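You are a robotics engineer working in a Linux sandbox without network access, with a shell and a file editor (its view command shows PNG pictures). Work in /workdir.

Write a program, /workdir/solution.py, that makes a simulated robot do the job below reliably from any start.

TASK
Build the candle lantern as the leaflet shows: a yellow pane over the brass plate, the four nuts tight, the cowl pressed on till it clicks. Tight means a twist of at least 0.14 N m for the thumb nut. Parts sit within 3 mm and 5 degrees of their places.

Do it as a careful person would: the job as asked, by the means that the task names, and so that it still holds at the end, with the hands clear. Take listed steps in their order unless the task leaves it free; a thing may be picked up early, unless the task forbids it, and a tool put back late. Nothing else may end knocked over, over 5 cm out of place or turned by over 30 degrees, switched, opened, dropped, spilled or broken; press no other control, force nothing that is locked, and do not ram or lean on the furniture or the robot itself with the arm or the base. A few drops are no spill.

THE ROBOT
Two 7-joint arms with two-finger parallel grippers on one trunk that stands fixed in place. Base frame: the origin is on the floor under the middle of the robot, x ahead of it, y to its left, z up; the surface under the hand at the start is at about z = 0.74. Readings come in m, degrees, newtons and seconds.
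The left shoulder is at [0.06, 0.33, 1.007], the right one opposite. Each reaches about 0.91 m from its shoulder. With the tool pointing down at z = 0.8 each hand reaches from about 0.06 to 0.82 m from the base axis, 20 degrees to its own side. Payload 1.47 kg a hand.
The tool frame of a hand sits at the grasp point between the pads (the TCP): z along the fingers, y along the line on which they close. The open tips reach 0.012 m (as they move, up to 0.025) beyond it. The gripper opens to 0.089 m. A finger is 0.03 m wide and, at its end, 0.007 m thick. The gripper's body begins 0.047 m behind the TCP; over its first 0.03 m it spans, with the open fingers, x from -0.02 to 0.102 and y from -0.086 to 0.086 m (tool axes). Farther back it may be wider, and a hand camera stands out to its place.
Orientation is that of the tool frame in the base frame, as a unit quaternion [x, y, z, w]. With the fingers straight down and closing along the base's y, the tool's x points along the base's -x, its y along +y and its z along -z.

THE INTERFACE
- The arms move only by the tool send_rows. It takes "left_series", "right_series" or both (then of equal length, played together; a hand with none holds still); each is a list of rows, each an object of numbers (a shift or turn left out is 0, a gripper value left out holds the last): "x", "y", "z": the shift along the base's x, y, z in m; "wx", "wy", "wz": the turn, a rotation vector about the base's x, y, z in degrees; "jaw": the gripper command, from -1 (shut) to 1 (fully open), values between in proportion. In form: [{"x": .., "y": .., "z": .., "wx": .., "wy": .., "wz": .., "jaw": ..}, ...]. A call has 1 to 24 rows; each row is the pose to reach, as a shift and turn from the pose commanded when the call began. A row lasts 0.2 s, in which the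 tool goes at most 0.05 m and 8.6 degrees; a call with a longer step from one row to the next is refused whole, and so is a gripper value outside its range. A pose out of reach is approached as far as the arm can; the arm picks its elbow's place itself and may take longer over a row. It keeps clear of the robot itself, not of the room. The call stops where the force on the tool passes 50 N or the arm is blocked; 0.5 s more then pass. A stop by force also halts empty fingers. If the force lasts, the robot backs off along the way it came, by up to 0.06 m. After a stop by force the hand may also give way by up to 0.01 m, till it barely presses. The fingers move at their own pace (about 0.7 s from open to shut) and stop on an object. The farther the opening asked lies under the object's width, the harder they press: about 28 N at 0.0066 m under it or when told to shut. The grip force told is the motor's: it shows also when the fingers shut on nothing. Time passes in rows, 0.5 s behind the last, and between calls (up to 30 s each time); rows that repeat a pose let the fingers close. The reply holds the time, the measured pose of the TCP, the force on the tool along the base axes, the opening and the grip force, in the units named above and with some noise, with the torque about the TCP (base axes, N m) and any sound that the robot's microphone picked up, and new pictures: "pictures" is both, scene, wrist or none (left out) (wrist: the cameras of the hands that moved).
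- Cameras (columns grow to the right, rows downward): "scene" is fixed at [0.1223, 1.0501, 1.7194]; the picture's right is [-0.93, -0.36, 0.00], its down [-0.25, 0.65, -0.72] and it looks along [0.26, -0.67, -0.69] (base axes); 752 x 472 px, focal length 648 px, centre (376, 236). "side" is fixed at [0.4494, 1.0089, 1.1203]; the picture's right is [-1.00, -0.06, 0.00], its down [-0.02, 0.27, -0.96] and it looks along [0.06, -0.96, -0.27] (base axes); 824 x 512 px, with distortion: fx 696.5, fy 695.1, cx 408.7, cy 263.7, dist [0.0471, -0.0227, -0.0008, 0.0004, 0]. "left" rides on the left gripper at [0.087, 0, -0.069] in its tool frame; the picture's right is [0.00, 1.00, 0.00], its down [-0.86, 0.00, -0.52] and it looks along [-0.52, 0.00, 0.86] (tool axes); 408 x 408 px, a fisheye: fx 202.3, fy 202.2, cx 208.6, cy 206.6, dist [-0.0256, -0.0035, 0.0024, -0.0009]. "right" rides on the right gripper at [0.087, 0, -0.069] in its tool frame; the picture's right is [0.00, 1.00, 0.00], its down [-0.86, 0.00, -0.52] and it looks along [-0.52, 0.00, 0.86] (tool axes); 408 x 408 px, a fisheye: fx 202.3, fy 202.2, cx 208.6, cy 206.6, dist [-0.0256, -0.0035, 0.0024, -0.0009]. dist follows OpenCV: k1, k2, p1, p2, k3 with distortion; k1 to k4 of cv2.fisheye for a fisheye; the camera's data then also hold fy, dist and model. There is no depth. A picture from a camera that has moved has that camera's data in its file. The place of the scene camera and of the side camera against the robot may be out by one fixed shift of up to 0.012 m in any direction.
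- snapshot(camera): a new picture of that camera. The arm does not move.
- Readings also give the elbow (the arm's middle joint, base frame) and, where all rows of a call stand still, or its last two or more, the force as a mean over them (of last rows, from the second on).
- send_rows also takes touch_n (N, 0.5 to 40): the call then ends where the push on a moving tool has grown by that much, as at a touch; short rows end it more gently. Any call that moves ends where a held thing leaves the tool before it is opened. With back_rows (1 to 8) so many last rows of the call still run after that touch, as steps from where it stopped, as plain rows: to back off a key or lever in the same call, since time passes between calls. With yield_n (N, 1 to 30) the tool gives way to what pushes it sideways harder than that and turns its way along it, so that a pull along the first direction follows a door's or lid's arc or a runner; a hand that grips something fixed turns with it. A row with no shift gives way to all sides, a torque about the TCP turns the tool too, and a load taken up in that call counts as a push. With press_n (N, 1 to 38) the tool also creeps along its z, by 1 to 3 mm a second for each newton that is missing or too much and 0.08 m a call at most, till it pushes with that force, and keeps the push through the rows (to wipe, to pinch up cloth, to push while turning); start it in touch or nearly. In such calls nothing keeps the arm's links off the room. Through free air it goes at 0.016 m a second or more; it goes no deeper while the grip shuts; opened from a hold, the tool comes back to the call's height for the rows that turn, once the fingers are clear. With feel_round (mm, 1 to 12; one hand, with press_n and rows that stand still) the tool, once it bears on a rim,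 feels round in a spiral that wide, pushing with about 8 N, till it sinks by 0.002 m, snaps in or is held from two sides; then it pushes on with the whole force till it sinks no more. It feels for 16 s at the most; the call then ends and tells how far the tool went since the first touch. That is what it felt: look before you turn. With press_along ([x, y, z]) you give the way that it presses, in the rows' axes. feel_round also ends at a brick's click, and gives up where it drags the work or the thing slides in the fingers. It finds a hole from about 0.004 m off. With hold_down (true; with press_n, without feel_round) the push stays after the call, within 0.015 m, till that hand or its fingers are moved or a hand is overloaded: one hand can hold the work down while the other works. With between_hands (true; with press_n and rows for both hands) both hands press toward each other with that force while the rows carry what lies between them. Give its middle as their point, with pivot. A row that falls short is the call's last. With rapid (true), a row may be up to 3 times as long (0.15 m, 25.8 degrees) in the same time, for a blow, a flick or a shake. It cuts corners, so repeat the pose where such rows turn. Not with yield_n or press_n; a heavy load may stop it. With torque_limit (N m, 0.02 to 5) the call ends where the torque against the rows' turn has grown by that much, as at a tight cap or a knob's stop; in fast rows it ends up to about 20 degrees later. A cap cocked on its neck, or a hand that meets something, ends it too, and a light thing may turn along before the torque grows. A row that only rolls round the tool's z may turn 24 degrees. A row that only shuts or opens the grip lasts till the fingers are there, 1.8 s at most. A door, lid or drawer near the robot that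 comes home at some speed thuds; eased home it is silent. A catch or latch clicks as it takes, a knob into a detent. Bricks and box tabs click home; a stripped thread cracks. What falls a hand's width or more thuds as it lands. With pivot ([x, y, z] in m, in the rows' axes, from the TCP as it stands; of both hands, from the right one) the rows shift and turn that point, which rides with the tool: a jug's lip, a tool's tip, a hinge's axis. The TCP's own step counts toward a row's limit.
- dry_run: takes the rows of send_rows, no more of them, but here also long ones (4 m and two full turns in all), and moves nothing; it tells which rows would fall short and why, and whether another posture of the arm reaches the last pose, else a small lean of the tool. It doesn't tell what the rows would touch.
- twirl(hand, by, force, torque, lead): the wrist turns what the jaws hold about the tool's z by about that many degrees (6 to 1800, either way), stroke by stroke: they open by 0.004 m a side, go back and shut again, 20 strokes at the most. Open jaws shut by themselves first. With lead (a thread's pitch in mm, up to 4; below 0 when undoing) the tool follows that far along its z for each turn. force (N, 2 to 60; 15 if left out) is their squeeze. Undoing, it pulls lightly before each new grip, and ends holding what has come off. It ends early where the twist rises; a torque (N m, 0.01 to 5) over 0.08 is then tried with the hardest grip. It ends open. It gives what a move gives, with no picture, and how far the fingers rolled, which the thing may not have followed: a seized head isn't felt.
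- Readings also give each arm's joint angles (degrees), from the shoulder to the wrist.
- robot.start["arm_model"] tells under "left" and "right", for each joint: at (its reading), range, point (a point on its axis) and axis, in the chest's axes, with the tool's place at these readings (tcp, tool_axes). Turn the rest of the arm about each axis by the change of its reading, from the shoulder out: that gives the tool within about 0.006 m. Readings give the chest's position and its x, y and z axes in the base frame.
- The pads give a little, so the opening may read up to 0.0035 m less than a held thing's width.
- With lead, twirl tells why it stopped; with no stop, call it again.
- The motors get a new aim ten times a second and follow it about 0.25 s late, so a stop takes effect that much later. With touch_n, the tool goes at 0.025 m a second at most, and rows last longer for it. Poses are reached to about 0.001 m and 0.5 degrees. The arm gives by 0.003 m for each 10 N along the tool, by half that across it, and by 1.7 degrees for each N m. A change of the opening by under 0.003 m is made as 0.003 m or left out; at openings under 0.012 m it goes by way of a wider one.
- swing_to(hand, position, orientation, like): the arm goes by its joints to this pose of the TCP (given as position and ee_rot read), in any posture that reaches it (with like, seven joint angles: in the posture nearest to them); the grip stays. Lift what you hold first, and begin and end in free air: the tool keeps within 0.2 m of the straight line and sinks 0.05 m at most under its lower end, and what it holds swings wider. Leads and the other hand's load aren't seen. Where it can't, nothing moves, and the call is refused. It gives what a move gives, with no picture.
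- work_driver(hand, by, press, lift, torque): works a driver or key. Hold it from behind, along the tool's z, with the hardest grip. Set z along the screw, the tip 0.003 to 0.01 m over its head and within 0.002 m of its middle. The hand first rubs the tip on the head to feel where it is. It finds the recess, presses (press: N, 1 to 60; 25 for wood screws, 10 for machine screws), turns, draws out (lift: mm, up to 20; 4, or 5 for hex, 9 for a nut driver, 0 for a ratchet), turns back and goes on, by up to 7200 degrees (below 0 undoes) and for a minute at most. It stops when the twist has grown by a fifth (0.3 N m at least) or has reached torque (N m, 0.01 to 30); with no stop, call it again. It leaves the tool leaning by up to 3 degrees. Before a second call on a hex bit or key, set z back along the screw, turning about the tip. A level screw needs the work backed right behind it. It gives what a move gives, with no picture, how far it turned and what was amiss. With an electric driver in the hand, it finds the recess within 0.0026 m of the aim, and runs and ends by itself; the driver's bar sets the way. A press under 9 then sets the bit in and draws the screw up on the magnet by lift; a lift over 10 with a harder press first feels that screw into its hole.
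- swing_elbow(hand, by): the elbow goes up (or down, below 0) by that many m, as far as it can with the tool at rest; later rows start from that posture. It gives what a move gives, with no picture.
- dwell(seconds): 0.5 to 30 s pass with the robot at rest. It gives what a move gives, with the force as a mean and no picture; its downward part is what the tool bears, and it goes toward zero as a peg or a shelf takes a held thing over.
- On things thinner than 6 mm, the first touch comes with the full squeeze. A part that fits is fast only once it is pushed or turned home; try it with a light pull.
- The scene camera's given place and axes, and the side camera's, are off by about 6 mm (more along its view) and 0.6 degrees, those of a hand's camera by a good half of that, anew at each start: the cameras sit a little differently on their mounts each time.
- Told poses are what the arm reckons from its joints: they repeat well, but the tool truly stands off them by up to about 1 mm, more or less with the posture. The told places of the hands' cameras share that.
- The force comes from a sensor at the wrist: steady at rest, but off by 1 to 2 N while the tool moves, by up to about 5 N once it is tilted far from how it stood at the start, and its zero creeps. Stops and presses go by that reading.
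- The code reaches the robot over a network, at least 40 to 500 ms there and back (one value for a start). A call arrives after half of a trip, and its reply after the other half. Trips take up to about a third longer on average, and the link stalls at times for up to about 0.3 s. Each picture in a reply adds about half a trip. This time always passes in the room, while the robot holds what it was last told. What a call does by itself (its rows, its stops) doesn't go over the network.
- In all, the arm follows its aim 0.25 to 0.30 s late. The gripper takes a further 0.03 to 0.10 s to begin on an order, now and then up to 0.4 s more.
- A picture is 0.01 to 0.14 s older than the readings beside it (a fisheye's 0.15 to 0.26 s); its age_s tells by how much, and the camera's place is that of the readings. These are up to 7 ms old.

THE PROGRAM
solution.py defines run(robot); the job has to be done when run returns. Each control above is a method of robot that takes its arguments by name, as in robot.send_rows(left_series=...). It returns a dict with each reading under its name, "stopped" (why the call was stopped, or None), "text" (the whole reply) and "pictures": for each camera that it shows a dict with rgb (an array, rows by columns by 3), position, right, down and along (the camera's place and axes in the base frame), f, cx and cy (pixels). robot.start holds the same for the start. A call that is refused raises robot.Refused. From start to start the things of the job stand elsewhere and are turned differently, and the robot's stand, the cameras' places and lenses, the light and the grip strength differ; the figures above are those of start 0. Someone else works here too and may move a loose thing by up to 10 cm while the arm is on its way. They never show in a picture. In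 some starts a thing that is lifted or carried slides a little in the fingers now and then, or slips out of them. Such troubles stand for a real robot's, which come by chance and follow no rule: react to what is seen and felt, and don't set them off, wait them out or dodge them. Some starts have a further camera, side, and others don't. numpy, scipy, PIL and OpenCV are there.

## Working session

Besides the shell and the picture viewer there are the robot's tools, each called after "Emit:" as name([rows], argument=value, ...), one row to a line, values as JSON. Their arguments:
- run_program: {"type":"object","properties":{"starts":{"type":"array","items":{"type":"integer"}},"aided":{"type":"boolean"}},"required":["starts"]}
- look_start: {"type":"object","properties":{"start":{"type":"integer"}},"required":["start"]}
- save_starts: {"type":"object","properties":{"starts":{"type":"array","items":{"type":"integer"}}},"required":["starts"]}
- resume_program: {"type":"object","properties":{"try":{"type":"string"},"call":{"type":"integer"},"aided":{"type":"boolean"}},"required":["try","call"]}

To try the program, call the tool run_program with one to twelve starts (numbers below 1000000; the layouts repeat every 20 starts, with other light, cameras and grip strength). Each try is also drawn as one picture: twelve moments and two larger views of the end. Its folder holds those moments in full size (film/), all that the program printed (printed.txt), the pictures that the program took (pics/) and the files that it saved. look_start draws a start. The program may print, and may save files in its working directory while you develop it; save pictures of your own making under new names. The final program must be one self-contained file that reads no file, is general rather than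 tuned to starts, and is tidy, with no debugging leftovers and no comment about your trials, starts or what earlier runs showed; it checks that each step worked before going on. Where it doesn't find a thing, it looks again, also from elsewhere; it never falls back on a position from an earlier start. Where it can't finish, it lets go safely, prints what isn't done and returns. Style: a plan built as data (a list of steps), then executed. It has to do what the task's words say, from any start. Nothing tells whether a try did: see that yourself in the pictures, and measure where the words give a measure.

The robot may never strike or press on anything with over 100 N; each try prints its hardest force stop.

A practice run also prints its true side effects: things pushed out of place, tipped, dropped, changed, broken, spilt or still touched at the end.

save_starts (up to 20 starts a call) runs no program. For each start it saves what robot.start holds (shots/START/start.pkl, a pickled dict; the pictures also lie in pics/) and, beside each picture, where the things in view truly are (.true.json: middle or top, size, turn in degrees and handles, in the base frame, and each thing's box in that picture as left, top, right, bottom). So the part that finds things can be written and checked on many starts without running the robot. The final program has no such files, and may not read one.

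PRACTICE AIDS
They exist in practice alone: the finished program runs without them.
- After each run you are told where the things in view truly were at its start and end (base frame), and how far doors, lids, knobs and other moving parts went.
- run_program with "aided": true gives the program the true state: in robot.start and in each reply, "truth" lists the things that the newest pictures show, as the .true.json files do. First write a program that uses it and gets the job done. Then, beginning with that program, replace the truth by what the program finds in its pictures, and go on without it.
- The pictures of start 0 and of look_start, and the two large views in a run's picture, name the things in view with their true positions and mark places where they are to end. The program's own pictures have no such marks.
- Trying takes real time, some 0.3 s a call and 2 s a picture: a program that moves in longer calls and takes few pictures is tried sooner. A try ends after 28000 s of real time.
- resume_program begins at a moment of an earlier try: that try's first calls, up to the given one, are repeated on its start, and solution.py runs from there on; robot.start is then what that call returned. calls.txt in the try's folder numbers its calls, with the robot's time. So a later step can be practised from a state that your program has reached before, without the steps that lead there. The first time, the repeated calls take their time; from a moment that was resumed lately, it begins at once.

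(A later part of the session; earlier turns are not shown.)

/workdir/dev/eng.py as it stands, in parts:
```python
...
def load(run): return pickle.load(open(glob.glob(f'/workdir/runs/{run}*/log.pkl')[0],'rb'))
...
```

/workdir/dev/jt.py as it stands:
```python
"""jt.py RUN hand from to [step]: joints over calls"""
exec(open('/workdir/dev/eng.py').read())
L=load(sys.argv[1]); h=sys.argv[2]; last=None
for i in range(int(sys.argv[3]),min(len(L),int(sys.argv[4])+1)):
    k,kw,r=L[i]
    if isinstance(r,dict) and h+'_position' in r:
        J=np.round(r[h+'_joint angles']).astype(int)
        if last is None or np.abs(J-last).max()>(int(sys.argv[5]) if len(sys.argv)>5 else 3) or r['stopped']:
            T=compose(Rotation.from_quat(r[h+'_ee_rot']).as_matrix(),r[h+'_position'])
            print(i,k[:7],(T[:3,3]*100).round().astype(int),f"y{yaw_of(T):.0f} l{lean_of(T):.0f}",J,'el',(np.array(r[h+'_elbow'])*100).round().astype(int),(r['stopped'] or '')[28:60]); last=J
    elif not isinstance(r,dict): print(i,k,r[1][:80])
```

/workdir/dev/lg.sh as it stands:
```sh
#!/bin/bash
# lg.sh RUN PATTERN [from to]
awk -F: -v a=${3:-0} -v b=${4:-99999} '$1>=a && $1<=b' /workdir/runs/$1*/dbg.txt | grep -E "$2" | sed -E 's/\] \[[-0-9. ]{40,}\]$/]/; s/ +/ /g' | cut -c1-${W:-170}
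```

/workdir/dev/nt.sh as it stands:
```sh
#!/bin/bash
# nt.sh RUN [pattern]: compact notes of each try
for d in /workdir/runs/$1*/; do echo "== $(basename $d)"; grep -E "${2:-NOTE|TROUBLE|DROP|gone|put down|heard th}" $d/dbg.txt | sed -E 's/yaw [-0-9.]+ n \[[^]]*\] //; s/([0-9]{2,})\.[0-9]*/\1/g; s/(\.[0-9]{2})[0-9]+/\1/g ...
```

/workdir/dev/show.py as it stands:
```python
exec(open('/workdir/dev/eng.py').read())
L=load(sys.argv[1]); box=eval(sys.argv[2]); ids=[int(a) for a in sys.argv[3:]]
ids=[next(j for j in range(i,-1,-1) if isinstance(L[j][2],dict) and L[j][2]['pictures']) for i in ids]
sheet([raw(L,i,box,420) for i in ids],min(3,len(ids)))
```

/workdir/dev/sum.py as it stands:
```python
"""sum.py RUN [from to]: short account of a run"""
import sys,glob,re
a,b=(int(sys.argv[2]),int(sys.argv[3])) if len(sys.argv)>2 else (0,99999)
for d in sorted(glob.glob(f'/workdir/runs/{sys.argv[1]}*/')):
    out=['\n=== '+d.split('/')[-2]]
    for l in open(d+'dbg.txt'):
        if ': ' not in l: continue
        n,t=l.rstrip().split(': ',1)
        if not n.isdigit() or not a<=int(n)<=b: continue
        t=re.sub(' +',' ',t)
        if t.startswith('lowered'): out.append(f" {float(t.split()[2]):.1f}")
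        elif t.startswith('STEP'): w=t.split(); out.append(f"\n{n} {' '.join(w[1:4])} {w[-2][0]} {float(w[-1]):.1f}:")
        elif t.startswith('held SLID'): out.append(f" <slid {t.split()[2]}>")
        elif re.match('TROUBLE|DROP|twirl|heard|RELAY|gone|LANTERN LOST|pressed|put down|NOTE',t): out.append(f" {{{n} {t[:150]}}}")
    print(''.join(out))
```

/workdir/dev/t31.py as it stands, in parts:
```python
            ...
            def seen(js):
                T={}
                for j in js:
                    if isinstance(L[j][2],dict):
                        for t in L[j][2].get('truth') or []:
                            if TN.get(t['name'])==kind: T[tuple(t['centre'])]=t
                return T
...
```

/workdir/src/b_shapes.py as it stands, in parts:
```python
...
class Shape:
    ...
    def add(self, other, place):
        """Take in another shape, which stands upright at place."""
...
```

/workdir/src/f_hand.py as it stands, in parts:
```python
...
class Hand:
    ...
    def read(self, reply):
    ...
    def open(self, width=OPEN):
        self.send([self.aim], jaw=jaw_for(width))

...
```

Emit:
run_program(starts=[45,50,58,61,62,64,79,81,112,113,114,115])

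```text
start 45: the program ran to its end; ended at 1602 s after 767 calls; force stops 0; side effects: none; picture: runs/025_start45/film.png
truly, at the start (base frame, m): lantern base middle [0.477, 0.109, 0.802], turned 80.0 degrees; candle dish middle [0.303, -0.055, 0.748], turned -92.0 degrees; stub candle middle [0.598, -0.167, 0.762], turned 113.0 degrees; grooved post middle [0.356, 0.265, 0.795], turned -93.0 degrees; yellow pane middle [0.486, 0.277, 0.791], turned -76.0 degrees; grooved post middle [0.354, 0.215, 0.795], turned 87.0 degrees; teal pane middle [0.52, 0.285, 0.791], turned -76.0 degrees; grooved post middle [0.352, 0.165, 0.795], turned -3.0 degrees; yellow pane middle [0.588, 0.302, 0.791], turned -76.0 degrees; grooved post middle [0.349, 0.115, 0.795], turned -93.0 degrees; teal pane middle [0.554, 0.294, 0.791], turned -76.0 degrees; top frame middle [0.472, -0.08, 0.745], turned 57.0 degrees; copper hood middle [0.308, -0.176, 0.765], turned 79.0 degrees; thumb nut middle [0.573, -0.261, 0.747], turned -136.0 degrees; thumb nut middle [0.294, -0.305, 0.747], turned 45.0 degrees; thumb nut middle [0.309, 0.017, 0.747], turned -173.0 degrees
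truly, at the end (base frame, m): lantern base middle [0.483, 0.109, 0.802], turned 78.0 degrees; candle dish middle [0.482, 0.108, 0.761], turned -41.0 degrees; stub candle middle [0.482, 0.109, 0.779], turned 132.0 degrees; grooved post middle [0.537, 0.145, 0.798], turned 168.0 degrees; yellow pane middle [0.438, 0.118, 0.799], turned -101.0 degrees; grooved post middle [0.428, 0.073, 0.798], turned -14.0 degrees; teal pane middle [0.492, 0.153, 0.799], turned -12.0 degrees; grooved post middle [0.519, 0.055, 0.798], turned 79.0 degrees; yellow pane middle [0.528, 0.099, 0.799], turned -101.0 degrees; grooved post middle [0.447, 0.163, 0.798], turned -102.0 degrees; teal pane middle [0.474, 0.063, 0.799], turned -11.0 degrees; top frame middle [0.483, 0.108, 0.848], turned 78.0 degrees; copper hood middle [0.484, 0.109, 0.871], turned 78.0 degrees; thumb nut middle [0.428, 0.073, 0.86], turned 179.0 degrees; thumb nut middle [0.447, 0.163, 0.86], turned 65.0 degrees; thumb nut middle [0.519, 0.055, 0.86], turned 113.0 degrees
SLID 2 hops 29 calls 767 real 1302 cpu 89

start 50: the program ran to its end; ended at 1807 s after 954 calls; force stops 0; side effects: none; picture: runs/025_start50/film.png
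truly, at the start (base frame, m): lantern base middle [0.66, 0.191, 0.802], turned -163.0 degrees; candle dish middle [0.474, 0.222, 0.748], turned -92.0 degrees; stub candle middle [0.499, -0.085, 0.762], turned -5.0 degrees; grooved post middle [0.38, 0.53, 0.795], turned -74.0 degrees; yellow pane middle [0.524, 0.37, 0.791], turned -96.0 degrees; grooved post middle [0.394, 0.482, 0.795], turned 106.0 degrees; teal pane middle [0.559, 0.366, 0.791], turned -96.0 degrees; grooved post middle [0.408, 0.434, 0.795], turned 16.0 degrees; yellow pane middle [0.628, 0.358, 0.791], turned -96.0 degrees; grooved post middle [0.422, 0.386, 0.795], turned -74.0 degrees; teal pane middle [0.594, 0.362, 0.791], turned -96.0 degrees; top frame middle [0.655, -0.183, 0.745], turned 145.0 degrees; copper hood middle [0.611, -0.039, 0.765], turned -11.0 degrees; thumb nut middle [0.515, 0.023, 0.747], turned 72.0 degrees; thumb nut middle [0.469, 0.099, 0.747], turned -46.0 degrees; thumb nut middle [0.609, 0.067, 0.747], turned -35.0 degrees
truly, at the end (base frame, m): lantern base middle [0.643, 0.189, 0.802], turned -167.0 degrees; candle dish middle [0.644, 0.188, 0.761], turned -48.0 degrees; stub candle middle [0.643, 0.188, 0.779], turned 38.0 degrees; grooved post middle [0.678, 0.244, 0.798], turned -166.0 degrees; yellow pane middle [0.653, 0.144, 0.799], turned -167.0 degrees; grooved post middle [0.608, 0.134, 0.798], turned 13.0 degrees; teal pane middle [0.598, 0.178, 0.799], turned 103.0 degrees; grooved post middle [0.588, 0.224, 0.798], turned -78.0 degrees; yellow pane middle [0.633, 0.234, 0.799], turned -167.0 degrees; grooved post middle [0.699, 0.154, 0.798], turned 103.0 degrees; teal pane middle [0.689, 0.199, 0.799], turned 103.0 degrees; top frame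 middle [0.644, 0.189, 0.848], turned -167.0 degrees; copper hood middle [0.643, 0.189, 0.871], turned 13.0 degrees; thumb nut middle [0.608, 0.134, 0.86], turned 17.0 degrees; thumb nut middle [0.678, 0.244, 0.86], turned -69.0 degrees; thumb nut middle [0.698, 0.155, 0.86], turned 7.0 degrees
trouble: the frame slipped out of the fingers
SLID 3 hops 34 calls 954 real 1540 cpu 129

start 58: the program ran to its end; ended at 1624 s after 814 calls; force stops 0; side effects: none; picture: runs/025_start58/film.png
truly, at the start (base frame, m): lantern base middle [0.4, 0.136, 0.802], turned -17.0 degrees; candle dish middle [0.412, -0.06, 0.748], turned 176.0 degrees; stub candle middle [0.677, 0.178, 0.762], turned -150.0 degrees; grooved post middle [0.336, 0.406, 0.795], turned -75.0 degrees; yellow pane middle [0.439, 0.369, 0.791], turned -93.0 degrees; grooved post middle [0.35, 0.358, 0.795], turned 105.0 degrees; teal pane middle [0.474, 0.367, 0.791], turned -93.0 degrees; grooved post middle [0.363, 0.31, 0.795], turned 15.0 degrees; yellow pane middle [0.543, 0.363, 0.791], turned -93.0 degrees; grooved post middle [0.376, 0.261, 0.795], turned -75.0 degrees; teal pane middle [0.509, 0.365, 0.791], turned -93.0 degrees; top frame middle [0.561, -0.064, 0.745], turned -13.0 degrees; copper hood middle [0.755, -0.239, 0.765], turned 101.0 degrees; thumb nut middle [0.412, -0.171, 0.747], turned -78.0 degrees; thumb nut middle [0.601, 0.192, 0.747], turned 163.0 degrees; thumb nut middle [0.514, 0.093, 0.747], turned -34.0 degrees
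truly, at the end (base frame, m): lantern base middle [0.402, 0.136, 0.802], turned -20.0 degrees; candle dish middle [0.402, 0.136, 0.761], turned -170.0 degrees; stub candle middle [0.403, 0.135, 0.779], turned -110.0 degrees; grooved post middle [0.374, 0.195, 0.798], turned -110.0 degrees; yellow pane middle [0.386, 0.093, 0.799], turned 160.0 degrees; grooved post middle [0.461, 0.164, 0.798], turned 160.0 degrees; teal pane middle [0.445, 0.12, 0.799], turned 70.0 degrees; grooved post middle [0.429, 0.077, 0.798], turned 70.0 degrees; yellow pane middle [0.418, 0.179, 0.799], turned 160.0 degrees; grooved post middle [0.343, 0.108, 0.798], turned -20.0 degrees; teal pane middle [0.359, 0.151, 0.799], turned 70.0 degrees; top frame middle [0.402, 0.136, 0.848], turned 70.0 degrees; copper hood middle [0.401, 0.137, 0.871], turned 160.0 degrees; thumb nut middle [0.343, 0.109, 0.86], turned -71.0 degrees; thumb nut middle [0.374, 0.195, 0.86], turned 61.0 degrees; thumb nut middle [0.429, 0.077, 0.86], turned -87.0 degrees
trouble: the frame slipped out of the fingers
SLID 2 hops 25 calls 814 real 1366 cpu 108

start 61: the program ran to its end; ended at 2162 s after 949 calls; force stops 0; side effects: none; picture: runs/025_start61/film.png
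truly, at the start (base frame, m): lantern base middle [0.718, 0.059, 0.802], turned -64.0 degrees; candle dish middle [0.495, 0.025, 0.748], turned 112.0 degrees; stub candle middle [0.672, -0.319, 0.762], turned -106.0 degrees; grooved post middle [0.472, 0.363, 0.795], turned -79.0 degrees; yellow pane middle [0.604, 0.236, 0.791], turned -103.0 degrees; grooved post middle [0.482, 0.314, 0.795], turned 101.0 degrees; teal pane middle [0.638, 0.227, 0.791], turned -103.0 degrees; grooved post middle [0.492, 0.265, 0.795], turned 11.0 degrees; yellow pane middle [0.706, 0.211, 0.791], turned -103.0 degrees; grooved post middle [0.502, 0.216, 0.795], turned -79.0 degrees; teal pane middle [0.672, 0.219, 0.791], turned -103.0 degrees; top frame middle [0.665, -0.138, 0.745], turned -67.0 degrees; copper hood middle [0.487, -0.335, 0.765], turned -110.0 degrees; thumb nut middle [0.474, -0.204, 0.747], turned -60.0 degrees; thumb nut middle [0.534, -0.122, 0.747], turned 23.0 degrees; thumb nut middle [0.428, 0.153, 0.747], turned -54.0 degrees
truly, at the end (base frame, m): lantern base middle [0.603, 0.093, 0.802], turned -71.0 degrees; candle dish middle [0.603, 0.092, 0.761], turned 13.0 degrees; stub candle middle [0.603, 0.092, 0.779], turned -85.0 degrees; grooved post middle [0.545, 0.121, 0.798], turned -71.0 degrees; yellow pane middle [0.646, 0.108, 0.799], turned 109.0 degrees; grooved post middle [0.662, 0.065, 0.798], turned 109.0 degrees; teal pane middle [0.588, 0.136, 0.799], turned -161.0 degrees; grooved post middle [0.575, 0.034, 0.798], turned 19.0 degrees; yellow pane middle [0.56, 0.078, 0.799], turned 109.0 degrees; grooved post middle [0.631, 0.151, 0.798], turned -161.0 degrees; teal pane middle [0.618, 0.05, 0.799], turned -161.0 degrees;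 top frame middle [0.603, 0.092, 0.848], turned 20.0 degrees; copper hood middle [0.603, 0.092, 0.871], turned 20.0 degrees; thumb nut middle [0.544, 0.121, 0.86], turned -63.0 degrees; thumb nut middle [0.662, 0.065, 0.86], turned 11.0 degrees; thumb nut middle [0.575, 0.034, 0.86], turned -102.0 degrees
trouble: the hood slipped out of the fingers
SLID 0 hops 26 calls 949 real 1669 cpu 150

start 62: the program ran to its end; ended at 1808 s after 958 calls; force stops 0; side effects: none; picture: runs/025_start62/film.png
truly, at the start (base frame, m): lantern base middle [0.457, 0.171, 0.802], turned 81.0 degrees; candle dish middle [0.316, 0.041, 0.748], turned -37.0 degrees; stub candle middle [0.433, -0.208, 0.762], turned 33.0 degrees; grooved post middle [0.288, 0.472, 0.795], turned -80.0 degrees; yellow pane middle [0.47, 0.319, 0.791], turned -53.0 degrees; grooved post middle [0.297, 0.422, 0.795], turned 100.0 degrees; teal pane middle [0.498, 0.34, 0.791], turned -53.0 degrees; grooved post middle [0.306, 0.373, 0.795], turned 10.0 degrees; yellow pane middle [0.554, 0.382, 0.791], turned -53.0 degrees; grooved post middle [0.315, 0.324, 0.795], turned -80.0 degrees; teal pane middle [0.526, 0.361, 0.791], turned -53.0 degrees; top frame middle [0.474, -0.03, 0.745], turned 10.0 degrees; copper hood middle [0.33, -0.319, 0.765], turned -51.0 degrees; thumb nut middle [0.28, -0.02, 0.747], turned -104.0 degrees; thumb nut middle [0.338, -0.142, 0.747], turned -121.0 degrees; thumb nut middle [0.64, -0.146, 0.747], turned 141.0 degrees
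truly, at the end (base frame, m): lantern base middle [0.461, 0.169, 0.802], turned 78.0 degrees; candle dish middle [0.461, 0.169, 0.761], turned -48.0 degrees; stub candle middle [0.461, 0.169, 0.779], turned 142.0 degrees; grooved post middle [0.497, 0.115, 0.798], turned 78.0 degrees; yellow pane middle [0.416, 0.179, 0.799], turned -102.0 degrees; grooved post middle [0.516, 0.205, 0.798], turned 168.0 degrees; teal pane middle [0.47, 0.214, 0.799], turned -11.0 degrees; grooved post middle [0.425, 0.224, 0.798], turned -103.0 degrees; yellow pane middle [0.506, 0.16, 0.799], turned -101.0 degrees; grooved post middle [0.406, 0.134, 0.798], turned -12.0 degrees; teal pane middle [0.452, 0.124, 0.799], turned -12.0 degrees; top frame middle [0.461, 0.169, 0.848], turned 78.0 degrees; copper hood middle [0.461, 0.17, 0.871], turned -12.0 degrees; thumb nut middle [0.497, 0.115, 0.86], turned -142.0 degrees; thumb nut middle [0.425, 0.224, 0.86], turned -110.0 degrees; thumb nut middle [0.407, 0.134, 0.86], turned -4.0 degrees
trouble: the nut is not where it was
trouble: the nut slipped out of the fingers
trouble: the nut slipped out of the fingers
SLID 3 hops 38 calls 958 real 1560 cpu 137

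start 64: the program ran to its end; ended at 1911 s after 918 calls; force stops 0; side effects: none; picture: runs/025_start64/film.png
truly, at the start (base frame, m): lantern base middle [0.688, 0.046, 0.802], turned 143.0 degrees; candle dish middle [0.362, 0.12, 0.748], turned -169.0 degrees; stub candle middle [0.453, 0.102, 0.762], turned -23.0 degrees; grooved post middle [0.429, 0.365, 0.795], turned -90.0 degrees; yellow pane middle [0.502, 0.258, 0.791], turned -107.0 degrees; grooved post middle [0.429, 0.315, 0.795], turned 90.0 degrees; teal pane middle [0.536, 0.248, 0.791], turned -107.0 degrees; grooved post middle [0.429, 0.265, 0.795], turned 0.0 degrees; yellow pane middle [0.603, 0.227, 0.791], turned -107.0 degrees; grooved post middle [0.429, 0.215, 0.795], turned -90.0 degrees; teal pane middle [0.569, 0.237, 0.791], turned -107.0 degrees; top frame middle [0.571, -0.132, 0.745], turned -100.0 degrees; copper hood middle [0.507, -0.395, 0.765], turned -89.0 degrees; thumb nut middle [0.388, -0.012, 0.747], turned -54.0 degrees; thumb nut middle [0.758, -0.272, 0.747], turned 152.0 degrees; thumb nut middle [0.486, -0.022, 0.747], turned 97.0 degrees
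truly, at the end (base frame, m): lantern base middle [0.609, 0.085, 0.802], turned 140.0 degrees; candle dish middle [0.609, 0.084, 0.761], turned 151.0 degrees; stub candle middle [0.609, 0.083, 0.779], turned -3.0 degrees; grooved post middle [0.674, 0.09, 0.798], turned 139.0 degrees; yellow pane middle [0.639, 0.119, 0.799], turned 139.0 degrees; grooved post middle [0.615, 0.02, 0.798], turned 49.0 degrees; teal pane middle [0.575, 0.114, 0.799], turned -130.0 degrees; grooved post middle [0.605, 0.15, 0.798], turned -130.0 degrees; yellow pane middle [0.58, 0.049, 0.799], turned 140.0 degrees; grooved post middle [0.544, 0.079, 0.798], turned -41.0 degrees; teal pane middle [0.645, 0.054, 0.799], turned -130.0 degrees; top frame middle [0.609, 0.084, 0.848], turned -40.0 degrees; copper hood middle [0.61, 0.084, 0.871], turned -40.0 degrees; thumb nut middle [0.674, 0.09, 0.86], turned -66.0 degrees; thumb nut middle [0.614, 0.02, 0.86], turned 147.0 degrees; thumb nut middle [0.544, 0.08, 0.86], turned 146.0 degrees
trouble: the nut slipped out of the fingers
trouble: the hood slipped out of the fingers
SLID 4 hops 27 calls 918 real 1593 cpu 123

start 79: the program ran to its end; ended at 1538 s after 864 calls; force stops 0; side effects: none; picture: runs/025_start79/film.png
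truly, at the start (base frame, m): lantern base middle [0.35, 0.043, 0.802], turned 2.0 degrees; candle dish middle [0.347, 0.195, 0.748], turned -11.0 degrees; stub candle middle [0.476, -0.179, 0.762], turned 57.0 degrees; grooved post middle [0.323, 0.47, 0.795], turned -75.0 degrees; yellow pane middle [0.466, 0.316, 0.791], turned -125.0 degrees; grooved post middle [0.336, 0.422, 0.795], turned 105.0 degrees; teal pane middle [0.495, 0.296, 0.791], turned -125.0 degrees; grooved post middle [0.348, 0.373, 0.795], turned 15.0 degrees; yellow pane middle [0.552, 0.255, 0.791], turned -125.0 degrees; grooved post middle [0.361, 0.325, 0.795], turned -75.0 degrees; teal pane middle [0.523, 0.276, 0.791], turned -125.0 degrees; top frame middle [0.572, 0.01, 0.745], turned -74.0 degrees; copper hood middle [0.445, -0.353, 0.765], turned -166.0 degrees; thumb nut middle [0.323, -0.225, 0.747], turned -39.0 degrees; thumb nut middle [0.355, -0.169, 0.747], turned -61.0 degrees; thumb nut middle [0.398, -0.089, 0.747], turned -41.0 degrees
truly, at the end (base frame, m): lantern base middle [0.353, 0.037, 0.802], turned -1.0 degrees; candle dish middle [0.352, 0.037, 0.761], turned -42.0 degrees; stub candle middle [0.353, 0.036, 0.779], turned 116.0 degrees; grooved post middle [0.401, 0.082, 0.798], turned 179.0 degrees; yellow pane middle [0.352, -0.009, 0.799], turned 179.0 degrees; grooved post middle [0.306, -0.008, 0.798], turned -1.0 degrees; teal pane middle [0.4, 0.036, 0.799], turned 89.0 degrees; grooved post middle [0.398, -0.01, 0.798], turned 88.0 degrees; yellow pane middle [0.355, 0.083, 0.799], turned 179.0 degrees; grooved post middle [0.308, 0.084, 0.798], turned -91.0 degrees; teal pane middle [0.307, 0.038, 0.799], turned 89.0 degrees; top frame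 middle [0.353, 0.037, 0.848], turned -1.0 degrees; copper hood middle [0.354, 0.038, 0.871], turned -91.0 degrees; thumb nut middle [0.308, 0.084, 0.86], turned -45.0 degrees; thumb nut middle [0.306, -0.008, 0.86], turned -103.0 degrees; thumb nut middle [0.398, -0.01, 0.86], turned -74.0 degrees
trouble: the post slipped out of the fingers
SLID 2 hops 39 calls 864 real 1335 cpu 109

start 81: the program ran to its end; ended at 1823 s after 956 calls; force stops 0; side effects: none; picture: runs/025_start81/film.png
truly, at the start (base frame, m): lantern base middle [0.718, 0.059, 0.802], turned -64.0 degrees; candle dish middle [0.495, 0.025, 0.748], turned 112.0 degrees; stub candle middle [0.672, -0.319, 0.762], turned -106.0 degrees; grooved post middle [0.472, 0.363, 0.795], turned -79.0 degrees; yellow pane middle [0.604, 0.236, 0.791], turned -103.0 degrees; grooved post middle [0.482, 0.314, 0.795], turned 101.0 degrees; teal pane middle [0.638, 0.227, 0.791], turned -103.0 degrees; grooved post middle [0.492, 0.265, 0.795], turned 11.0 degrees; yellow pane middle [0.706, 0.211, 0.791], turned -103.0 degrees; grooved post middle [0.502, 0.216, 0.795], turned -79.0 degrees; teal pane middle [0.672, 0.219, 0.791], turned -103.0 degrees; top frame middle [0.665, -0.138, 0.745], turned -67.0 degrees; copper hood middle [0.487, -0.335, 0.765], turned -110.0 degrees; thumb nut middle [0.474, -0.204, 0.747], turned -60.0 degrees; thumb nut middle [0.534, -0.122, 0.747], turned 23.0 degrees; thumb nut middle [0.428, 0.153, 0.747], turned -54.0 degrees
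truly, at the end (base frame, m): lantern base middle [0.603, 0.091, 0.802], turned -68.0 degrees; candle dish middle [0.602, 0.091, 0.761], turned 14.0 degrees; stub candle middle [0.602, 0.091, 0.779], turned -63.0 degrees; grooved post middle [0.544, 0.116, 0.798], turned -69.0 degrees; yellow pane middle [0.646, 0.107, 0.799], turned 112.0 degrees; grooved post middle [0.663, 0.065, 0.798], turned 112.0 degrees; teal pane middle [0.62, 0.047, 0.799], turned -158.0 degrees; grooved post middle [0.578, 0.031, 0.798], turned 21.0 degrees; yellow pane middle [0.56, 0.073, 0.799], turned 112.0 degrees; grooved post middle [0.629, 0.151, 0.798], turned -158.0 degrees; teal pane middle [0.586, 0.133, 0.799], turned -158.0 degrees; top frame middle [0.603, 0.091, 0.848], turned 22.0 degrees; copper hood middle [0.604, 0.091, 0.871], turned -68.0 degrees; thumb nut middle [0.543, 0.116, 0.86], turned -68.0 degrees; thumb nut middle [0.663, 0.065, 0.86], turned 18.0 degrees; thumb nut middle [0.578, 0.031, 0.86], turned -152.0 degrees
trouble: the candle is not where it was
SLID 2 hops 31 calls 956 real 1533 cpu 140

start 112: the program ran to its end; ended at 1677 s after 876 calls; force stops 0; side effects: none; picture: runs/025_start112/film.png
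truly, at the start (base frame, m): lantern base middle [0.395, 0.12, 0.802], turned -47.0 degrees; candle dish middle [0.553, 0.172, 0.748], turned 25.0 degrees; stub candle middle [0.252, 0.229, 0.762], turned -121.0 degrees; grooved post middle [0.3, 0.453, 0.795], turned -98.0 degrees; yellow pane middle [0.405, 0.312, 0.791], turned -83.0 degrees; grooved post middle [0.293, 0.403, 0.795], turned 82.0 degrees; teal pane middle [0.44, 0.316, 0.791], turned -83.0 degrees; grooved post middle [0.286, 0.354, 0.795], turned -8.0 degrees; yellow pane middle [0.51, 0.324, 0.791], turned -83.0 degrees; grooved post middle [0.279, 0.304, 0.795], turned -98.0 degrees; teal pane middle [0.475, 0.32, 0.791], turned -83.0 degrees; top frame middle [0.437, -0.123, 0.745], turned 86.0 degrees; copper hood middle [0.458, -0.334, 0.765], turned 97.0 degrees; thumb nut middle [0.542, -0.32, 0.747], turned 66.0 degrees; thumb nut middle [0.604, -0.186, 0.747], turned 164.0 degrees; thumb nut middle [0.293, -0.346, 0.747], turned 176.0 degrees
truly, at the end (base frame, m): lantern base middle [0.398, 0.117, 0.802], turned -52.0 degrees; candle dish middle [0.398, 0.116, 0.761], turned 4.0 degrees; stub candle middle [0.397, 0.116, 0.779], turned -83.0 degrees; grooved post middle [0.39, 0.052, 0.798], turned 38.0 degrees; yellow pane middle [0.362, 0.088, 0.799], turned -53.0 degrees; grooved post middle [0.334, 0.125, 0.798], turned -51.0 degrees; teal pane middle [0.426, 0.079, 0.799], turned 38.0 degrees; grooved post middle [0.407, 0.181, 0.798], turned -143.0 degrees; yellow pane middle [0.434, 0.145, 0.799], turned -52.0 degrees; grooved post middle [0.463, 0.108, 0.798], turned 127.0 degrees; teal pane middle [0.37, 0.154, 0.799], turned 38.0 degrees; top frame middle [0.399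, 0.117, 0.848], turned 128.0 degrees; copper hood middle [0.399, 0.118, 0.871], turned 128.0 degrees; thumb nut middle [0.39, 0.052, 0.86], turned 70.0 degrees; thumb nut middle [0.334, 0.125, 0.86], turned 170.0 degrees; thumb nut middle [0.463, 0.108, 0.86], turned -175.0 degrees
trouble: the hood slipped out of the fingers
SLID 0 hops 41 calls 876 real 1410 cpu 101

start 113: the program ran to its end; ended at 1440 s after 777 calls; force stops 0; side effects: none; picture: runs/025_start113/film.png
truly, at the start (base frame, m): lantern base middle [0.487, 0.073, 0.802], turned -126.0 degrees; candle dish middle [0.325, 0.147, 0.748], turned 14.0 degrees; stub candle middle [0.33, -0.228, 0.762], turned 6.0 degrees; grooved post middle [0.347, 0.45, 0.795], turned -57.0 degrees; yellow pane middle [0.506, 0.259, 0.791], turned -78.0 degrees; grooved post middle [0.374, 0.408, 0.795], turned 123.0 degrees; teal pane middle [0.54, 0.266, 0.791], turned -78.0 degrees; grooved post middle [0.402, 0.366, 0.795], turned 33.0 degrees; yellow pane middle [0.608, 0.28, 0.791], turned -78.0 degrees; grooved post middle [0.429, 0.324, 0.795], turned -57.0 degrees; teal pane middle [0.574, 0.273, 0.791], turned -78.0 degrees; top frame middle [0.395, -0.348, 0.745], turned 83.0 degrees; copper hood middle [0.628, -0.248, 0.765], turned -151.0 degrees; thumb nut middle [0.305, -0.118, 0.747], turned 15.0 degrees; thumb nut middle [0.429, -0.15, 0.747], turned 112.0 degrees; thumb nut middle [0.25, 0.114, 0.747], turned -98.0 degrees
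truly, at the end (base frame, m): lantern base middle [0.491, 0.067, 0.802], turned -127.0 degrees; candle dish middle [0.491, 0.067, 0.761], turned 8.0 degrees; stub candle middle [0.491, 0.067, 0.779], turned 28.0 degrees; grooved post middle [0.555, 0.076, 0.798], turned 142.0 degrees; yellow pane middle [0.454, 0.095, 0.799], turned 53.0 degrees; grooved post middle [0.482, 0.132, 0.798], turned -127.0 degrees; teal pane middle [0.463, 0.031, 0.799], turned -37.0 degrees; grooved post middle [0.5, 0.003, 0.798], turned 54.0 degrees; yellow pane middle [0.527, 0.04, 0.799], turned 53.0 degrees; grooved post middle [0.426, 0.059, 0.798], turned -37.0 degrees; teal pane middle [0.518, 0.105, 0.799], turned -37.0 degrees; top frame middle [0.491, 0.067, 0.848], turned 143.0 degrees; copper hood middle [0.492, 0.068, 0.871], turned -127.0 degrees; thumb nut middle [0.555, 0.076, 0.86], turned -13.0 degrees; thumb nut middle [0.5, 0.003, 0.86], turned 76.0 degrees; thumb nut middle [0.482, 0.132, 0.86], turned -102.0 degrees
SLID 0 hops 25 calls 777 real 1233 cpu 90

start 114: the program ran to its end; ended at 1736 s after 893 calls; force stops 0; side effects: none; picture: runs/025_start114/film.png
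truly, at the start (base frame, m): lantern base middle [0.564, -0.039, 0.802], turned -92.0 degrees; candle dish middle [0.396, 0.042, 0.748], turned -162.0 degrees; stub candle middle [0.314, -0.379, 0.762], turned -117.0 degrees; grooved post middle [0.239, 0.343, 0.795], turned -79.0 degrees; yellow pane middle [0.473, 0.228, 0.791], turned -128.0 degrees; grooved post middle [0.249, 0.294, 0.795], turned 101.0 degrees; teal pane middle [0.501, 0.206, 0.791], turned -128.0 degrees; grooved post middle [0.258, 0.245, 0.795], turned 11.0 degrees; yellow pane middle [0.556, 0.163, 0.791], turned -128.0 degrees; grooved post middle [0.268, 0.196, 0.795], turned -79.0 degrees; teal pane middle [0.528, 0.185, 0.791], turned -128.0 degrees; top frame middle [0.36, -0.12, 0.745], turned -91.0 degrees; copper hood middle [0.472, -0.303, 0.765], turned 19.0 degrees; thumb nut middle [0.238, -0.416, 0.747], turned -95.0 degrees; thumb nut middle [0.235, -0.053, 0.747], turned -9.0 degrees; thumb nut middle [0.396, 0.137, 0.747], turned 27.0 degrees
truly, at the end (base frame, m): lantern base middle [0.551, -0.016, 0.802], turned -93.0 degrees; candle dish middle [0.552, -0.016, 0.761], turned 166.0 degrees; stub candle middle [0.552, -0.016, 0.779], turned -119.0 degrees; grooved post middle [0.6, 0.027, 0.798], turned 177.0 degrees; yellow pane middle [0.598, -0.019, 0.799], turned 87.0 degrees; grooved post middle [0.595, -0.065, 0.798], turned 87.0 degrees; teal pane middle [0.554, 0.03, 0.799], turned 176.0 degrees; grooved post middle [0.503, -0.06, 0.798], turned -3.0 degrees; yellow pane middle [0.505, -0.014, 0.799], turned 87.0 degrees; grooved post middle [0.508, 0.032, 0.798], turned -93.0 degrees; teal pane middle [0.549, -0.063, 0.799], turned 177.0 degrees; top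 frame middle [0.552, -0.016, 0.848], turned -2.0 degrees; copper hood middle [0.472, -0.303, 0.765], turned 19.0 degrees; thumb nut middle [0.595, -0.065, 0.86], turned -73.0 degrees; thumb nut middle [0.508, 0.032, 0.86], turned -13.0 degrees; thumb nut middle [0.503, -0.06, 0.86], turned -27.0 degrees
trouble: the right hand does not get to [0.22 0.24 0.92]
trouble: the nut is not where it was
trouble: the left hand does not get to [ 0.22 -0.26  0.92]
trouble: no nut is to be found
trouble: the left hand does not get to [ 0.21 -0.26  0.92]
trouble: no nut is to be found
trouble: the left hand does not get to [ 0.21 -0.26  0.92]
trouble: no nut is to be found
trouble: the left hand does not get to [ 0.22 -0.26  0.92]
trouble: no nut is to be found
trouble: the left hand does not get to [ 0.21 -0.26  0.92]
Stopped, as the left hand does not get to [ 0.21 -0.26  0.92]. Not done: nut 4 onto its rod
SLID 0 hops 25 calls 893 real 1345 cpu 133

start 115: the program ran to its end; ended at 1680 s after 771 calls; force stops 0; side effects: none; picture: runs/025_start115/film.png
truly, at the start (base frame, m): lantern base middle [0.523, 0.221, 0.802], turned -24.0 degrees; candle dish middle [0.289, 0.219, 0.748], turned 163.0 degrees; stub candle middle [0.444, 0.101, 0.762], turned -91.0 degrees; grooved post middle [0.265, 0.473, 0.795], turned -81.0 degrees; yellow pane middle [0.459, 0.411, 0.791], turned -105.0 degrees; grooved post middle [0.273, 0.423, 0.795], turned 99.0 degrees; teal pane middle [0.493, 0.402, 0.791], turned -105.0 degrees; grooved post middle [0.281, 0.374, 0.795], turned 9.0 degrees; yellow pane middle [0.561, 0.384, 0.791], turned -105.0 degrees; grooved post middle [0.289, 0.325, 0.795], turned -81.0 degrees; teal pane middle [0.527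, 0.393, 0.791], turned -105.0 degrees; top frame middle [0.43, -0.013, 0.745], turned -172.0 degrees; copper hood middle [0.329, -0.205, 0.765], turned -5.0 degrees; thumb nut middle [0.581, -0.088, 0.747], turned -168.0 degrees; thumb nut middle [0.292, -0.048, 0.747], turned -177.0 degrees; thumb nut middle [0.246, -0.244, 0.747], turned 150.0 degrees
truly, at the end (base frame, m): lantern base middle [0.53, 0.218, 0.802], turned -29.0 degrees; candle dish middle [0.53, 0.218, 0.761], turned -165.0 degrees; stub candle middle [0.53, 0.218, 0.779], turned -23.0 degrees; grooved post middle [0.593, 0.236, 0.798], turned 151.0 degrees; yellow pane middle [0.508, 0.178, 0.799], turned 151.0 degrees; grooved post middle [0.548, 0.156, 0.798], turned 61.0 degrees; teal pane middle [0.491, 0.241, 0.799], turned -119.0 degrees; grooved post middle [0.468, 0.2, 0.798], turned -30.0 degrees; yellow pane middle [0.553, 0.258, 0.799], turned 151.0 degrees; grooved post middle [0.513, 0.281, 0.798], turned -119.0 degrees; teal pane middle [0.571, 0.195, 0.799], turned -119.0 degrees; top frame middle [0.53, 0.218, 0.848], turned -119.0 degrees; copper hood middle [0.531, 0.217, 0.871], turned 61.0 degrees; thumb nut middle [0.512, 0.281, 0.86], turned -170.0 degrees; thumb nut middle [0.548, 0.156, 0.86], turned -114.0 degrees; thumb nut middle [0.467, 0.2, 0.86], turned 97.0 degrees
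trouble: the post slipped out of the fingers
SLID 0 hops 24 calls 771 real 1389 cpu 107
```

```bash
cd /workdir; W=90 dev/nt.sh 025_start114 'retrieve|TROUBLE|DROP|gone|put down|drag |NOTE over|NOTE confirm|hunt|swung|RELAY|STEP' | cut -c1-2300; cat > dev/t44.py <<'EOF'
exec(open('/workdir/dev/eng.py').read())
L=load(sys.argv[1])
for i in map(int,sys.argv[2:]):
    r=L[i][2]
    print(i,L[i][0],[l for l in r['text'].split('\n') if not l.startswith(('left_','right_','chest','t:'))] if isinstance(r,dict) else r)
EOF
```

```text
== 025_start114
27: RELAY base right 0.69 0 0.55 -0.02|40: put down, short 0.87|53: STEP dish - - right 2.90|73: STEP candle - - right 2.42|97: STEP post - - right 1.41|106: swung right 69 25 6. 93 -2. 63 -24 0.22 0.23 0.92 0.22 0.24 0.92|109: OOR right 0.22 0.24 0.92|109: STEP post - - right 1.44|137: STEP post - - left 1.52|169: STEP post - - right 2.17|201: STEP post - - left 1.36|230: STEP Y - - left 3.85|254: STEP Y - - left 4.21|284: STEP T - - left 4.09|351: STEP T - - left 1.38|375: STEP frame - - left 1.02|403: STEP nut - - right 2.77|412: TROUBLE Lost the nut is not where it was|427: hunt nut 232 -247 740 0.81/183 tilt 0 0.72 0.87|443: swung left 48 24 31 96 -14 64 -44 0.22 -0.22 0.93 0.22 -0.26 0.92|446: OOR left 0.22 -0.26 0.92|446: STEP nut - - left 2.77|537: STEP nut - - right 2.89|637: STEP nut - - right 3.00|731: TROUBLE Lost no nut is to be found|755: hunt nut 231 -246 740 0.97/158 tilt 0 0.74 0.4|769: swung left 42 15 33 106 -9. 62 -40 0.22 -0.17 0.94 0.22 -0.26 0.92|772: OOR left 0.21 -0.26 0.92|772: TROUBLE Lost no nut is to be found|795: hunt nut 231 -246 740 0.94/156 tilt 0 0.73 0.38|808: swung left 60 10 12 110 -2. 60 -43 0.22 -0.16 0.94 0.22 -0.26 0.92|811: OOR left 0.21 -0.26 0.92|811: TROUBLE Lost no nut is to be found|835: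 hunt nut 237 -247 756 0.88/122 tilt 141 0.7 0.35|848: swung left 49 11 24 109 -5. 61 -41 0.23 -0.16 0.94 0.22 -0.26 0.92|851: OOR left 0.22 -0.26 0.92|851: TROUBLE Lost no nut is to be found|874: hunt nut 231 -245 740 0.97/156 tilt 0 0.72 0.36|887: swung left 53 11 20 109 -4. 61 -43 0.22 -0.16 0.94 0.22 -0.26 0.92|890: OOR left 0.21 -0.26 0.92|
```

```bash
cd /workdir; python dev/t44.py 025_start114 100 104 437 441 444 765 | cut -c1-420; python dev/jt.py 025_start114 left 425 447 2; python dev/jt.py 025_start114 right 425 447 2; python - <<'EOF'
import pickle
L=pickle.load(open('/workdir/runs/025_start114/log.pkl','rb')); s=L[0][2]; print(s['arm_model']['left']['point'][0], s['arm_model']['right']['point'][0], s['chest position'])
EOF
```

```text
100 send_rows ['right hand out of reach, approached as far as the arm can: row 2 (row 2: the arm would meet the other arm; short by 0.008 m and 2.0 degrees)', "right joints allow a turn about the tool's z of: [0.0, -10.0]"]
104 send_rows ['right hand out of reach, approached as far as the arm can: row 1 (row 1: the arm would meet the other arm; short by 0.008 m and 2.0 degrees)', "right joints allow a turn about the tool's z of: [0.0, -10.0]"]
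437 swing_elbow ['left hand out of reach, approached as far as the arm can: row 1']
441 send_rows ['left hand out of reach, approached as far as the arm can: row 1 (row 1: the arm would meet the other arm; short by 0.023 m and 4.0 degrees)', "left joints allow a turn about the tool's z of: [0.0, -20.0]"]
444 send_rows ['left hand out of reach, approached as far as the arm can: row 1 (row 1: the arm would meet the other arm; short by 0.023 m and 4.0 degrees)', "left joints allow a turn about the tool's z of: [0.0, -20.0]"]
765 send_rows ['left hand out of reach, approached as far as the arm can: row 1 (row 1: the arm would meet the other arm; short by 0.03 m and 5.0 degrees)', "left joints allow a turn about the tool's z of: [0.0, -220.0]"]
426 send_ro [ 28  50 105] y-180 l0 [-20 -41 -12 137  -8  83 -28] el [ -9  29 126] 
434 send_ro [24  4 97] y99 l0 [ 20 -30  33 140  17  68 -39] el [ -5  34 128] 
435 swing_e [24  4 97] y99 l0 [ 26 -29  28 140  14  66 -36] el [ -4  35 129] 
436 send_ro [ 22 -22  93] y53 l0 [ 40  27  41  95 -19  66 -41] el [ 17  20 125] 
437 swing_e [ 22 -22  93] y53 l0 [ 48  24  31  96 -14  64 -44] el [ 15  19 126] 
443 swing_to it found no way there; nothing moved
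447 send_ro [27 -3 92] y119 l1 [ 37  -7  23 132   3  53  -3] el [  6  31 130] 
426 send_ro [ 22 -10  92] y-90 l0 [ 73 -37 -18 156 -12  60 -25] el [  4 -47 127] 
428 send_ro [ 24 -18  92] y-10 l0 [  80  -61  -36  162  -32   75 -100] el [  5 -57 119] 
429 swing_e [ 24 -18  92] y-10 l0 [  52  -50  -12  164  -10   66 -122] el [ -5 -49 123] 
431 send_ro [ 26 -36  99] y-103 l0 [ 10 -60 -12 156 -11  84 -72] el [-16 -38 120] 
432 swing_e [ 26 -36  99] y-103 l0 [  1 -59  -6 156  -5  83 -79] el [-16 -34 120] 
433 send_ro [ 28 -50 105] y-180 l0 [-28 -40  -7 137  -5  83 -32] el [ -8 -27 127] 
443 swing_to it found no way there; nothing moved
[0.06, 0.33, 0.0] [0.06, -0.33, 0.0] [-0.0, -0.0001, 1.007]
```

```bash
cd /workdir; cat > dev/hops.py <<'EOF'
"""hops.py RUN: number of lowerings per insertion, by kind; long ones named"""
import sys,glob,re,collections
C=collections.defaultdict(list); long=[]
for d in sorted(sum((glob.glob(f'/workdir/runs/{r}*/') for r in sys.argv[1:]),[])):
    cur=None; seen=[]
    for l in open(d+'dbg.txt'):
        m=re.match(r'(\d+): (.*)',l)
        if not m: continue
        if m[2].startswith('STEP'): cur=[m[2].split()[1],set(),m[1]]; seen.append(cur)
        elif m[2].startswith('lowered') and cur: cur[1].add(m[1])
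    for k,s,n in seen:
        if s: C[k].append(len(s))
        if len(s)>7: long.append(f'{d.split("start")[-1][:-1]}:{k}@{n}x{len(s)}')
for k,v in C.items(): print(k,dict(sorted(collections.Counter(v).items())))
print(*long)
EOF
python dev/hops.py 025; grep -h pressed runs/025*/dbg.txt | awk '{printf "%s ",$3}'; for s in 50 58 61 62 64 79 112 115; do W=70 dev/nt.sh 025_start$s 'retrieve|DROP|gone|drag |NOTE over|NOTE confirm|hunt|swung' | tr '\n' ' ' | cut -c1-700; echo; done
```

```text
dish {1: 12}
candle {1: 12}
post {1: 28, 2: 11, 3: 6, 4: 3}
yellow {1: 19, 2: 4, 3: 1}
teal {1: 15, 2: 4, 3: 2, 7: 1, 8: 1, 10: 1}
frame {1: 12}
nut {1: 42, 2: 5}
hood {1: 11}
cowl {1: 4, 2: 1, 6: 2, 7: 2, 8: 1, 15: 1}
114:teal@284x8 50:cowl@896x8 62:teal@240x10 79:cowl@763x15
True True True True True True True True False True True False True == 025_start50 377: DROP frame 0 0.63 0.24 0.9|411: hunt frame 641 188 864 0.85/1216 tilt 0 0.76 0.67|421: hunt frame 640 188 864 0.79/2034 tilt 0 0.71 0.66|421: retrieve frame 640 188 864 0.79/2034 0.46 left 180 0|505: confirm nut 669 250 858 0.83/209 -0.12 0.44 -0.61 0.03 0.31 -0.03| 

== 025_start58 303: DROP frame 0 0.57 -0.02 0.79|315: hunt frame 559 -62 739 0.91/1255 tilt 0 0.91 1.23|325: hunt frame 559 -62 739 0.87/2000 tilt 0 0.87 1.23| 

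== 025_start61 372: confirm nut 535 113 858 0.75/173 -0.29 0.17 0.44 -0.05 -0.09 -0.0|765: DROP hood 0 0.49 -0.34 0.96|774: hunt hood 643 -423 775 0.62/440 tilt 120 0.56 0.62|784: hunt hood 643 -423 774 0.67/926 tilt 119 0.6 0.76|784: retrieve hood 643 -423 774 0.67/926 6.33 right odd 90 29|805: over hood 0.18 2. 1.6 -1.2 False| 

== 025_start62 477: hunt nut 354 30 740 0.95/165 tilt 0 0.83 0.63|487: hunt nut 354 30 739 0.84/285 tilt 0 0.76 0.62|599: DROP nut 0 0.64 -0.15 0.92|613: hunt nut 675 -173 754 0.91/141 tilt 180 0.85 0.82|621: hunt nut 675 -173 754 0.93/212 tilt 180 0.87 0.75|621: retrieve nut 675 -173 754 0.93/212 3.39 right odd 0 0|639: over nut 0.75 -0.2 -0.7 4.4 False|647: DROP nut 0 0.43 -0.08 0.93|656: hunt nut 433 -75 740 0.93/183 tilt 0 0.85 0.97|666: hunt nut 433 -75 739 0.89/283 tilt 0 0.81 0.8|905: confirm hood 460 169 847 0.75/895 -0.33 0.39 0.48 0.16 0.07 -0.33| 

== 025_start64 591: DROP nut 0 0.51 -0. 0.79|600: hunt nut 506 -1.68 739 0.87/192 tilt 0 0.79 0.88|610: hunt nut 506 -1.67 739 0.88/287 tilt 0 0.8 0.74|828: DROP hood 0 0.51 -0.4 0.96|837: hunt hood 508 -395 740 0.88/739 tilt 0 0.88 1.14|847: hunt hood 508 -395 740 0.89/1497 tilt 0 0.89 1.17| 

== 025_start79 148: DROP post 0 0.32 0.11 0.97|158: hunt post 324 170 739 0.97/496 tilt 0 0.91 0.82|169: hunt post 324 170 740 0.94/795 tilt 0 0.89 0.83| 

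== 025_start112 775: DROP hood 0 0.46 -0.33 0.82|785: hunt hood 458 -333 740 0.84/748 tilt 0 0.84 1.16|795: hunt hood 458 -333 740 0.90/1540 tilt 0 0.9 1.18| 

== 025_start115 125: DROP post 0 0.38 0.33 0.97|143: hunt post 360 341 740 0.92/472 tilt 0 0.88 0.95|154: hunt post 360 340 739 0.88/867 tilt 0 0.84 0.84| 
```

```bash
cd /workdir; python dev/t42.py cowl 025 | cut -c5-; dev/lg.sh 025_start79 'felt|pressed|confirm' 840 870 | cut -c1-170;  python dev/sum.py 025_start62 | grep "teal pane" | cut -c1-200; python dev/sum.py 025_start114 | grep "teal pane" | cut -c1-200; python dev/show.py 025_start79 "(208,230,90)" 775 778 862
```

```text
start112 r yaw-127 held [-0.3  0.5  0.2] n 7  last [0.7 0.6] -0.3 
start113 r yaw-127 held [-0.3  0.6  0.2] n 1  last [0. 0.] -0.2 
start115 l yaw151 held [-0.3  0.6 -0.2] n 1  last [0. 0.] -0.2 
_start45 r yaw-131 held [-0.7  0.7 -0.3] n 6  last [ 0.1 -0.5] -0.3 
_start50 l yaw163 held [-0.2  0.6 -0.4] n 8  last [-0.3  0.2] 0.1 
_start58 l yaw145 held [-0.2  0.3 -0.8] n 1  last [-0.  0.] 0.2 
_start61 l yaw154 held [-0.4 -0.  -0.5] n 2  last [-0.8  0.3] 0.2 
_start62 r yaw-131 held [-0.7  0.8 -0.4] n 6  last [-0.2 -1. ] -0.3 
_start64 r yaw-160 held [-0.5  0.9  0.2] n 1  last [-0. -0.] -0.0 
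_start79 r yaw-136 held [-0.   0.8 -0.1] n 16  last [ 0.1 -0.8] 0.2 
_start81 r yaw-143 held [-0.2  0.4 -0.1] n 7  last [0.3 0.9] -0.0 
854: pressed True [353.6 38.9 914.1] [-3.6 -4.6 20.3] ['heard: snap']
861: confirm [cowl [353.05 37.5 887.34] yaw -1.37 n [0.12 0.07] sup 0.86/73] 0.73 [ 0.53 0.39 0.01 0. 0. -0. ]
240 teal pane - l 3.4: 92.6 92.9 90.5 92.9 90.6 92.8 91.6 92.2 92.2 5.2
315 teal pane - l 1.3: 87.1 87.3 0.4
284 teal pane - l 4.1: 86.5 84.5 86.7 84.8 86.8 86.5 84.5 -0.5
351 teal pane - l 1.4: 0.2
```

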